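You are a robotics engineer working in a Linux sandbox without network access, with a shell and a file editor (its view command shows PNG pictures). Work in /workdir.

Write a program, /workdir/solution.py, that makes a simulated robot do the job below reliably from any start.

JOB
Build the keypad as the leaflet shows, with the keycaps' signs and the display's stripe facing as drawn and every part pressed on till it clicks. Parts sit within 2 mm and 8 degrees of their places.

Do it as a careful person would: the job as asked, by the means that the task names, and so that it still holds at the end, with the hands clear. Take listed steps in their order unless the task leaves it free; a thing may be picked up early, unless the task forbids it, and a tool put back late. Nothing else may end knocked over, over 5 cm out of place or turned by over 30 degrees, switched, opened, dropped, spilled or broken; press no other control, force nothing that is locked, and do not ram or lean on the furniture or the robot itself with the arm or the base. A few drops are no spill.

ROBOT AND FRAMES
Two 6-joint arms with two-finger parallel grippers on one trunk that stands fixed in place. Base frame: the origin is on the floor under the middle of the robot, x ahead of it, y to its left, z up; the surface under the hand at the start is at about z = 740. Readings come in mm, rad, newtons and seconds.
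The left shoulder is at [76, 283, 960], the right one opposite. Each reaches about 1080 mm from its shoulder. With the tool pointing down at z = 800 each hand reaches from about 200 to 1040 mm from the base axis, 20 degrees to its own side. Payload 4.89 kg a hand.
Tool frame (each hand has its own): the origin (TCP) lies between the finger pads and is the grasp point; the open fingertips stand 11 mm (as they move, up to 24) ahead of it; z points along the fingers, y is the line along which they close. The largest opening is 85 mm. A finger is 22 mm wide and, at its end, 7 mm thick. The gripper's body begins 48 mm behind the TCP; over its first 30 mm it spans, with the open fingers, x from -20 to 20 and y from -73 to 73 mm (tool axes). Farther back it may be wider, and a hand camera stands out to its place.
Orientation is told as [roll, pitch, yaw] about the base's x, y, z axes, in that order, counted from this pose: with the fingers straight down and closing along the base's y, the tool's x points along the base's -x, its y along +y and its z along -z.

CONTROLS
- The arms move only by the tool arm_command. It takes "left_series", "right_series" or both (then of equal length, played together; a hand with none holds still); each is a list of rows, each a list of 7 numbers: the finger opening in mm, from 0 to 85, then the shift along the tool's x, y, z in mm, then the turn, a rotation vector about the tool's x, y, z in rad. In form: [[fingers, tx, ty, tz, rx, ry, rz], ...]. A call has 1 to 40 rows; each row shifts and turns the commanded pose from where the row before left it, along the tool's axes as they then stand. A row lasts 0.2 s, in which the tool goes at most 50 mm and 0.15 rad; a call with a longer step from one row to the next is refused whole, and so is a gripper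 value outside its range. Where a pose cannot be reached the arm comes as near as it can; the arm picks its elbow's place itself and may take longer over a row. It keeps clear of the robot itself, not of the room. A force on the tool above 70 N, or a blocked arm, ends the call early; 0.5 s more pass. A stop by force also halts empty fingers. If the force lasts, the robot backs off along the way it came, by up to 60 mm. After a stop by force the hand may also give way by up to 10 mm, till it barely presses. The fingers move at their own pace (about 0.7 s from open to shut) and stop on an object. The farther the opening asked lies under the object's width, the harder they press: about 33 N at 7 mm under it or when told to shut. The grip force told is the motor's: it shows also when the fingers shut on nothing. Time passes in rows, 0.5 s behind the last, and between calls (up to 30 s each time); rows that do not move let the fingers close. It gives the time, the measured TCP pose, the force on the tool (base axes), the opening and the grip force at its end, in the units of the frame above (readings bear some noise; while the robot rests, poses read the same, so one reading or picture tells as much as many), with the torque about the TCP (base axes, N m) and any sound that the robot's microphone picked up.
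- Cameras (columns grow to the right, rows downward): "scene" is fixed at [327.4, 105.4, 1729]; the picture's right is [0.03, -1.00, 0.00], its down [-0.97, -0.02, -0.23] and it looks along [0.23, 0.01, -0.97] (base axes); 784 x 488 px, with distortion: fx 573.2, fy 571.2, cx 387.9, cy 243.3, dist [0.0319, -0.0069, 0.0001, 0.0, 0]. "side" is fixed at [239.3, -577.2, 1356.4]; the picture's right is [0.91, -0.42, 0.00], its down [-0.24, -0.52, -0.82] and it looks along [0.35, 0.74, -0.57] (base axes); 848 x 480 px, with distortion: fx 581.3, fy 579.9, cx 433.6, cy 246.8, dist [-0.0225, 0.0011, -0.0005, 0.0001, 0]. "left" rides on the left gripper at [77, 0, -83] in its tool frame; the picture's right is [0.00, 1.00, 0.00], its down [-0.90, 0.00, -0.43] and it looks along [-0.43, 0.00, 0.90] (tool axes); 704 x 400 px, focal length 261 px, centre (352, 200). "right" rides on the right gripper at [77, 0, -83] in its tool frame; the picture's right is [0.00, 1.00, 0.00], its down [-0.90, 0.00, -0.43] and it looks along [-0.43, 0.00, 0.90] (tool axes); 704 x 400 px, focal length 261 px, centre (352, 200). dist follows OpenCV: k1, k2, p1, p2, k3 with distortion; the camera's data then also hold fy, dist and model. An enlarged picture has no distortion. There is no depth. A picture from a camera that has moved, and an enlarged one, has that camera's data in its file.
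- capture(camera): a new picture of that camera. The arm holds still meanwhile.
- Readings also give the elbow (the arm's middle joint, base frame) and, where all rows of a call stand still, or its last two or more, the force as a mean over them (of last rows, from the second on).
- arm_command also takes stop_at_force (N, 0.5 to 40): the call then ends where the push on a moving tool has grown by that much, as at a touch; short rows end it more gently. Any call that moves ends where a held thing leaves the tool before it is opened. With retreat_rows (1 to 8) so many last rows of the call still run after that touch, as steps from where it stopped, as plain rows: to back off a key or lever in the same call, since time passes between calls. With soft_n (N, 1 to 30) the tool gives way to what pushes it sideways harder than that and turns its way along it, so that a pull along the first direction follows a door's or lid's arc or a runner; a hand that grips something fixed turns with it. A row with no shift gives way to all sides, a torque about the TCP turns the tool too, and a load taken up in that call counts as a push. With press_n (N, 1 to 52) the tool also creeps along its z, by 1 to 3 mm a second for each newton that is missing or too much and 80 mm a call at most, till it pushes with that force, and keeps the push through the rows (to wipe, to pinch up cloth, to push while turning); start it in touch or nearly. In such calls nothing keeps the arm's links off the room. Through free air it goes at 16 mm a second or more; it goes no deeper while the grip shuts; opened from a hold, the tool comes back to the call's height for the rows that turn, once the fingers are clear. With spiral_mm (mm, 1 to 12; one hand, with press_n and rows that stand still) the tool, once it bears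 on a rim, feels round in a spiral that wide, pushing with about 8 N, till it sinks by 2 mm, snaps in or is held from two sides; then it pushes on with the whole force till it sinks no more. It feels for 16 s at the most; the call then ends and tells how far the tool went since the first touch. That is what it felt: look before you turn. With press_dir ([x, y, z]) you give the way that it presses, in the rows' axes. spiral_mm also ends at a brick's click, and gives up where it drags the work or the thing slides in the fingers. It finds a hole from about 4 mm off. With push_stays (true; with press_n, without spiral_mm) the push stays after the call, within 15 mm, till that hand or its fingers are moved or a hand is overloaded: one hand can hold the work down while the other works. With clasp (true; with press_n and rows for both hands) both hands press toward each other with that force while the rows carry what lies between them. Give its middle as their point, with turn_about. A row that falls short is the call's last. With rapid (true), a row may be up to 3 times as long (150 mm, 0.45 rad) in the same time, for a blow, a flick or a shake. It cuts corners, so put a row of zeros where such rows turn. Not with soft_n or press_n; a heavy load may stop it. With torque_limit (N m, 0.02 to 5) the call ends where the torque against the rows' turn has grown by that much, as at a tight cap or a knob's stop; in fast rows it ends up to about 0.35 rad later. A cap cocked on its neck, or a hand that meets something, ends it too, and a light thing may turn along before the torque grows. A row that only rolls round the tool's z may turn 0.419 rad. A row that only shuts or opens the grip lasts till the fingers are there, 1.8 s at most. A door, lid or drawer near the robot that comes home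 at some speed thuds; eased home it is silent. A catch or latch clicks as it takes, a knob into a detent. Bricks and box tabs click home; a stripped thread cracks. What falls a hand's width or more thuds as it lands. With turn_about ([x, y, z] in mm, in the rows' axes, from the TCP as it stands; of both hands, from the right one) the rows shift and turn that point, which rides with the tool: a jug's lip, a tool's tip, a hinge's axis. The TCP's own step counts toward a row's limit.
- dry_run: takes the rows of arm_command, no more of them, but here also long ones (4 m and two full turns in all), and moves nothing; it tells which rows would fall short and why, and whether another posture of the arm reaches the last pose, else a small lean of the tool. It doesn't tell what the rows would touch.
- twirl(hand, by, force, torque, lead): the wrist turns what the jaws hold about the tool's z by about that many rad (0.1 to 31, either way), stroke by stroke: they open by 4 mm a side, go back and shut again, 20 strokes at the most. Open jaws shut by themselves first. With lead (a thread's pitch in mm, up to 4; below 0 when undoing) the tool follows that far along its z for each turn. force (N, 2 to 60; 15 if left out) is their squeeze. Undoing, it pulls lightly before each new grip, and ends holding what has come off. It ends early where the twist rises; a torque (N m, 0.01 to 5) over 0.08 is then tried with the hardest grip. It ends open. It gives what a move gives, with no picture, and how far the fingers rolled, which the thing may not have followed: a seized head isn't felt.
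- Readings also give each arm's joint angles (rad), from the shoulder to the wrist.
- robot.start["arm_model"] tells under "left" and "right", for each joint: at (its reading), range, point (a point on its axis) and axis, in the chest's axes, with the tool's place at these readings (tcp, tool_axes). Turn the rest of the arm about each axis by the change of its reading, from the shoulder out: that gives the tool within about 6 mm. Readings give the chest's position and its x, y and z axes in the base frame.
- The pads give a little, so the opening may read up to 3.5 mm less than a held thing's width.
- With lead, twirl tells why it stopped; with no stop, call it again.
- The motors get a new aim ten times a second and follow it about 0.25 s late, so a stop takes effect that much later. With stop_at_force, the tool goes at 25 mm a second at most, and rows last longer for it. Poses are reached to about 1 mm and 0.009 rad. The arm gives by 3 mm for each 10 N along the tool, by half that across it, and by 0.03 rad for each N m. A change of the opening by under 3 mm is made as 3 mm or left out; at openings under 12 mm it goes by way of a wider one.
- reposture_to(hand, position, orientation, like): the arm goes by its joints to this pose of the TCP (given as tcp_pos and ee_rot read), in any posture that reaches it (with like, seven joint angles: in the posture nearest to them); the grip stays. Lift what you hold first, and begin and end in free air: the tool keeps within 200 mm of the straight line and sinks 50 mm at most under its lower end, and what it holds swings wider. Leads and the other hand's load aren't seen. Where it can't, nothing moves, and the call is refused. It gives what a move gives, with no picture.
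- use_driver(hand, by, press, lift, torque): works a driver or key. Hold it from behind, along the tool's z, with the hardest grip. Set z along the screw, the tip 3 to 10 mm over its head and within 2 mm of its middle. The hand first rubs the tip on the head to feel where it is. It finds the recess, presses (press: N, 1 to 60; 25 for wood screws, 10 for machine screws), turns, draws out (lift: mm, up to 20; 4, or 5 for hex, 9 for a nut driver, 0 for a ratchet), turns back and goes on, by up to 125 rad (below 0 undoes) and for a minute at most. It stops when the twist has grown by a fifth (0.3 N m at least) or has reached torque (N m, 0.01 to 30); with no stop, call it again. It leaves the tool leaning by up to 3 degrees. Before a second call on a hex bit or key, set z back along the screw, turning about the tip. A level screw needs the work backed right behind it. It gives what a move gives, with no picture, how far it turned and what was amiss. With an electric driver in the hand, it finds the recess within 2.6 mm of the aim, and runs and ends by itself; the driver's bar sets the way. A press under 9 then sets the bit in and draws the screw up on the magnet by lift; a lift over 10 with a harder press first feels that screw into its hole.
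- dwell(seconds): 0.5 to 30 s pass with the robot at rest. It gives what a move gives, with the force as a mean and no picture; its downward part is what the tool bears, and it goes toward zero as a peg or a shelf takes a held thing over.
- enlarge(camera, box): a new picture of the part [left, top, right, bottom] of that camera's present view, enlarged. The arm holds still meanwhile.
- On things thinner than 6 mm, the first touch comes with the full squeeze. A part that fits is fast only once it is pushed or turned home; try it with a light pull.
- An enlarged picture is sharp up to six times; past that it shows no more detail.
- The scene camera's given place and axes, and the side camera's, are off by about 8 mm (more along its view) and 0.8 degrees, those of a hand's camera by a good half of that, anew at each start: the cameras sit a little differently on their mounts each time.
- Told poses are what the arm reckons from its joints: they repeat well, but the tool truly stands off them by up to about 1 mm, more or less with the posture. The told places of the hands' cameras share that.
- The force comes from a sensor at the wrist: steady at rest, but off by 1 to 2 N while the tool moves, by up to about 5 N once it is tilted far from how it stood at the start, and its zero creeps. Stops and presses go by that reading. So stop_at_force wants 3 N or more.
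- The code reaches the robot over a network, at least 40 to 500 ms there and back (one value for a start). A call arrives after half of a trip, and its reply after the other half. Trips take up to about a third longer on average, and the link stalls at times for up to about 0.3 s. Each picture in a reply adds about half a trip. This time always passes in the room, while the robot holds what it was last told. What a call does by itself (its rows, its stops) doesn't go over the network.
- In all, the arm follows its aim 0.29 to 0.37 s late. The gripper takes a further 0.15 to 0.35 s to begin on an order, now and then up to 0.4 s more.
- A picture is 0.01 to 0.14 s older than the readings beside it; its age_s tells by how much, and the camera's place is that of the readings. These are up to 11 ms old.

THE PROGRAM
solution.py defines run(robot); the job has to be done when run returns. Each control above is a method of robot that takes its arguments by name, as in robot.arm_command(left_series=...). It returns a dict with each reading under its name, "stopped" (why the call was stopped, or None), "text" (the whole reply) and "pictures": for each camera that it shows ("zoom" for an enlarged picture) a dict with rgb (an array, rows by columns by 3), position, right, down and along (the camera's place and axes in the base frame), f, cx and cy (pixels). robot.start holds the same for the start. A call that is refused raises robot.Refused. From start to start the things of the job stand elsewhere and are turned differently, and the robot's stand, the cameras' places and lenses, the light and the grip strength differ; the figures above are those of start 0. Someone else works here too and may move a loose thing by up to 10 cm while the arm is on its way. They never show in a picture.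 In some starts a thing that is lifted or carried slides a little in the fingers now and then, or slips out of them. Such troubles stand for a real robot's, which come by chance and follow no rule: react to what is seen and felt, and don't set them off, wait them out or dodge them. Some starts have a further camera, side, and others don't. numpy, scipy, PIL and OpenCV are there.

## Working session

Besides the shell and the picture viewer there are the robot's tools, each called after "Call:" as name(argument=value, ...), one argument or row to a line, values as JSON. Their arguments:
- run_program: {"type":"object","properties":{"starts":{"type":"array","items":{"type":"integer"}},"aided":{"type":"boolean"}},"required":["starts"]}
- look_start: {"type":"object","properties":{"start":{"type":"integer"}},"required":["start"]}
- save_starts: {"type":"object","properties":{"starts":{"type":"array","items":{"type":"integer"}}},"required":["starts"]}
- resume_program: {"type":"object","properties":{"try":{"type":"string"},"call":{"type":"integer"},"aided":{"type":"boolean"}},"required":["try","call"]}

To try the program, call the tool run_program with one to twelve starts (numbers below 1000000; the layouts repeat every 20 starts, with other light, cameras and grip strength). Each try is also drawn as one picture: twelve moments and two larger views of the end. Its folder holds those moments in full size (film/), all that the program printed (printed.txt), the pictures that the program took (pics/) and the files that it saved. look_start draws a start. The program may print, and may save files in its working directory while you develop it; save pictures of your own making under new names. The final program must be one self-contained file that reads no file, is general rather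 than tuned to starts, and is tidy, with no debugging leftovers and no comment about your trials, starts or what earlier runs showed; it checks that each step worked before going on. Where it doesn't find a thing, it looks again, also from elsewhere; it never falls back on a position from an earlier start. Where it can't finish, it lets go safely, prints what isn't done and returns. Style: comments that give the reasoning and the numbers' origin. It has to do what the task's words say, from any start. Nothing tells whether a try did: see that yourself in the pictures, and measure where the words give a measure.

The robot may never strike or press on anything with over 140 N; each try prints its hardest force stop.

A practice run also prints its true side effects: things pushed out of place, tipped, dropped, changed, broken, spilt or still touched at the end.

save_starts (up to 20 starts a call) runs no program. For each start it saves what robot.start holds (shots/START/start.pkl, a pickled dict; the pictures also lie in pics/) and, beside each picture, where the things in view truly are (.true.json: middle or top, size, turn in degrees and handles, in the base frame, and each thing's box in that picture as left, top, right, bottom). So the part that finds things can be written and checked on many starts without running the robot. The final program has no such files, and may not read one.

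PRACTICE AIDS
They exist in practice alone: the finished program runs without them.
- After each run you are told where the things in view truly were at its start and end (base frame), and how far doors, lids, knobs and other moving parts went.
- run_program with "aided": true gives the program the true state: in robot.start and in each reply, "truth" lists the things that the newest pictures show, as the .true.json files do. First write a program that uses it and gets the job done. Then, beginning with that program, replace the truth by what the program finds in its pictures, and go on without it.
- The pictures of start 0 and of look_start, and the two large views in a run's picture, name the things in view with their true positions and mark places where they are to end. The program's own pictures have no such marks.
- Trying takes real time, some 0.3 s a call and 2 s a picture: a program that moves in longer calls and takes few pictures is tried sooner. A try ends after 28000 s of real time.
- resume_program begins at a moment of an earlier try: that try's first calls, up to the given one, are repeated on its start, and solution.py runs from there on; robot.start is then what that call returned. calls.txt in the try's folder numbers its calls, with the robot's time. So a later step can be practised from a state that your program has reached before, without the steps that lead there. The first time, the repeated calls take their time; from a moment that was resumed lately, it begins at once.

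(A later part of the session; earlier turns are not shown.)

View /workdir/view/g.png

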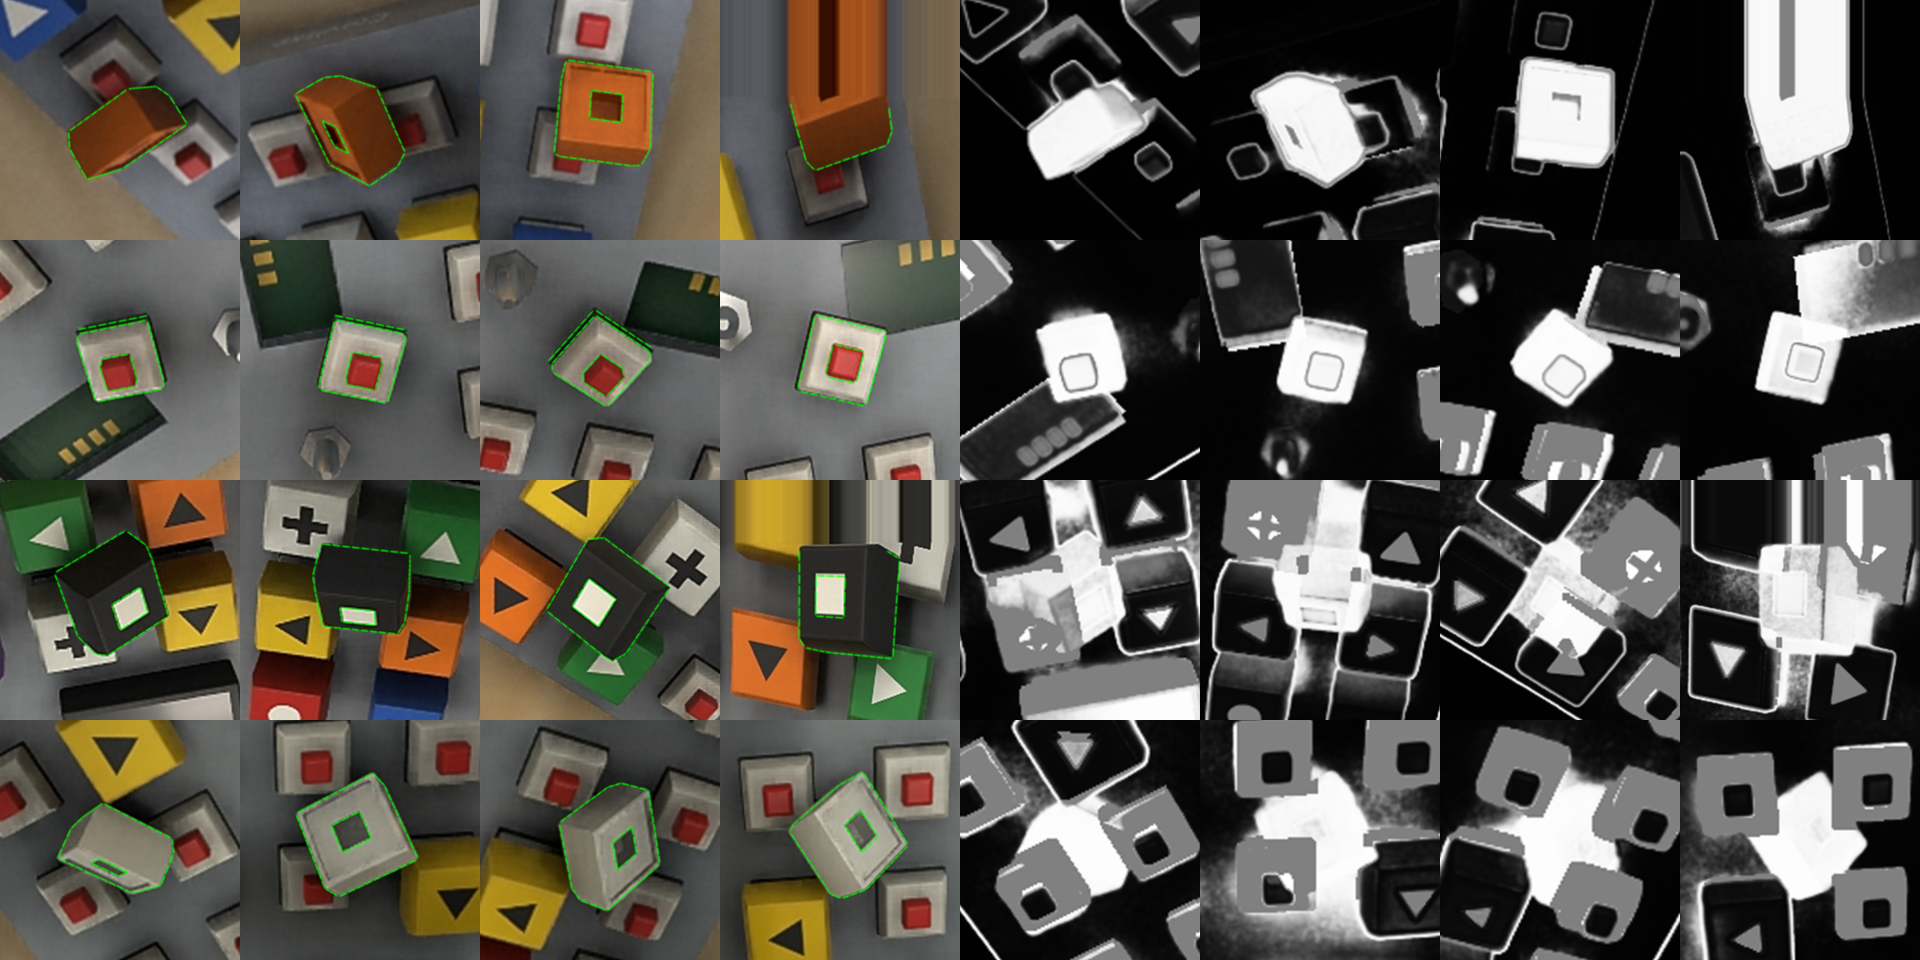

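```bash
cd /workdir && python3 dev/t15.py 018_start{6,10,15,1,9,11,14} 020_start1:{0,1,2,3,4,6} 020_start2:{0,1,2,3,5} | cut -c1-170
```

```text
018_start6 switch [591.9 -28.1 747.4] tilt 1 yaw -48 col 0.56 share 0.81 | truth key switch [593.0, -28.0, 748.0] 0 -48.0 t 0.8 2.0
018_start10 white keycap [ 533.6 -203.1  745. ] tilt 0 yaw 162 col 0.55 share 0.73 | truth white keycap [534.0, -203.0, 745.0] 0 71.0 t 0.7 2.5
018_start15 black keycap [607.1 -99.8 744.5] tilt 0 yaw -22 col 0.68 share 0.82 | truth key switch [663.0, -69.0, 763.0] 0 163.0 t 0.8 2.7
018_start1 switch [575.6 -22.7 779.6] tilt 104 yaw 98 col -0.32 share 0.00 | truth green keycap [569.0, 2.0, 745.0] 0 176.0 t 0.7 1.6
018_start9 white keycap [483.3  54.4 775. ] tilt 112 yaw 124 col -0.01 share 0.31 | truth keypad case [459.0, 40.0, 756.0] 0 -49.0 t 0.8 2.7
018_start11 switch [559.4 -42.6 765.8] tilt 78 yaw -92 col -0.41 share 0.30 | truth key switch [588.0, -41.0, 763.0] 0 5.0 t 0.8 2.2
018_start14 switch [682.9   3.4 769.6] tilt 103 yaw -68 col -0.33 share 0.00 | truth key switch [685.0, 20.0, 763.0] 0 118.0 t 0.8 1.7
020_start1:0 switch [665.2   3.5 747. ] tilt 100 yaw 89 col 0.49 share 0.61 | truth key switch [665.0, 3.0, 747.0] 101 0.0 t 0.5 1.9
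020_start1:1 display [540.  267.4 746.7] tilt 0 yaw 89 col 0.67 share 0.86 | truth key switch [594.0, 219.0, 748.0] 0 56.0 t 0.4 2.1
020_start1:2 knob [ 458.7 -146.7  749.9] tilt 85 yaw -4 col 0.74 share 0.68 | truth blue keycap [375.0, -65.0, 745.0] 0 125.0 t 0.3 2.6
020_start1:3 white keycap [670.3 317.  744.3] tilt 178 yaw 180 col 1.00 share 0.79 | truth white keycap [670.0, 317.0, 745.0] 180 -90.0 t 0.4 2.6
020_start1:4 black keycap [679.9 210.4 744.1] tilt 179 yaw 87 col 0.81 share 0.80 | truth  [0, 0, 0] 0 0 t 0.5 2.8
020_start1:6 blue keycap [366.7 -88.4 744.3] tilt 177 yaw -114 col 0.90 share 0.84 | truth  [0, 0, 0] 0 0 t 0.4 2.6
020_start2:0 switch [494.   17.8 746.3] tilt 128 yaw 96 col 0.68 share 0.75 | truth key switch [493.0, 18.0, 747.0] 131 96.0 t 0.5 1.9
020_start2:1 display [670.   63.3 747.3] tilt 0 yaw 90 col 0.66 share 0.89 | truth key switch [724.0, 5.0, 748.0] 0 -13.0 t 0.4 2.1
020_start2:2 knob [553.5  53.7 749.9] tilt 87 yaw 14 col 0.74 share 0.73 | truth key switch [493.0, 18.0, 747.0] 131 96.0 t 0.4 2.7
020_start2:3 white keycap [ 704.3 -243.8  748.4] tilt 91 yaw -96 col 0.65 share 0.85 | truth white keycap [703.0, -243.0, 749.0] 92 -168.0 t 0.4 2.7
020_start2:5 yellow keycap [ 650.  -333.4  748.7] tilt 91 yaw 178 col 0.72 share 0.81 | truth yellow keycap [649.0, -333.0, 749.0] 92 -92.0 t 0.3 2.5
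```

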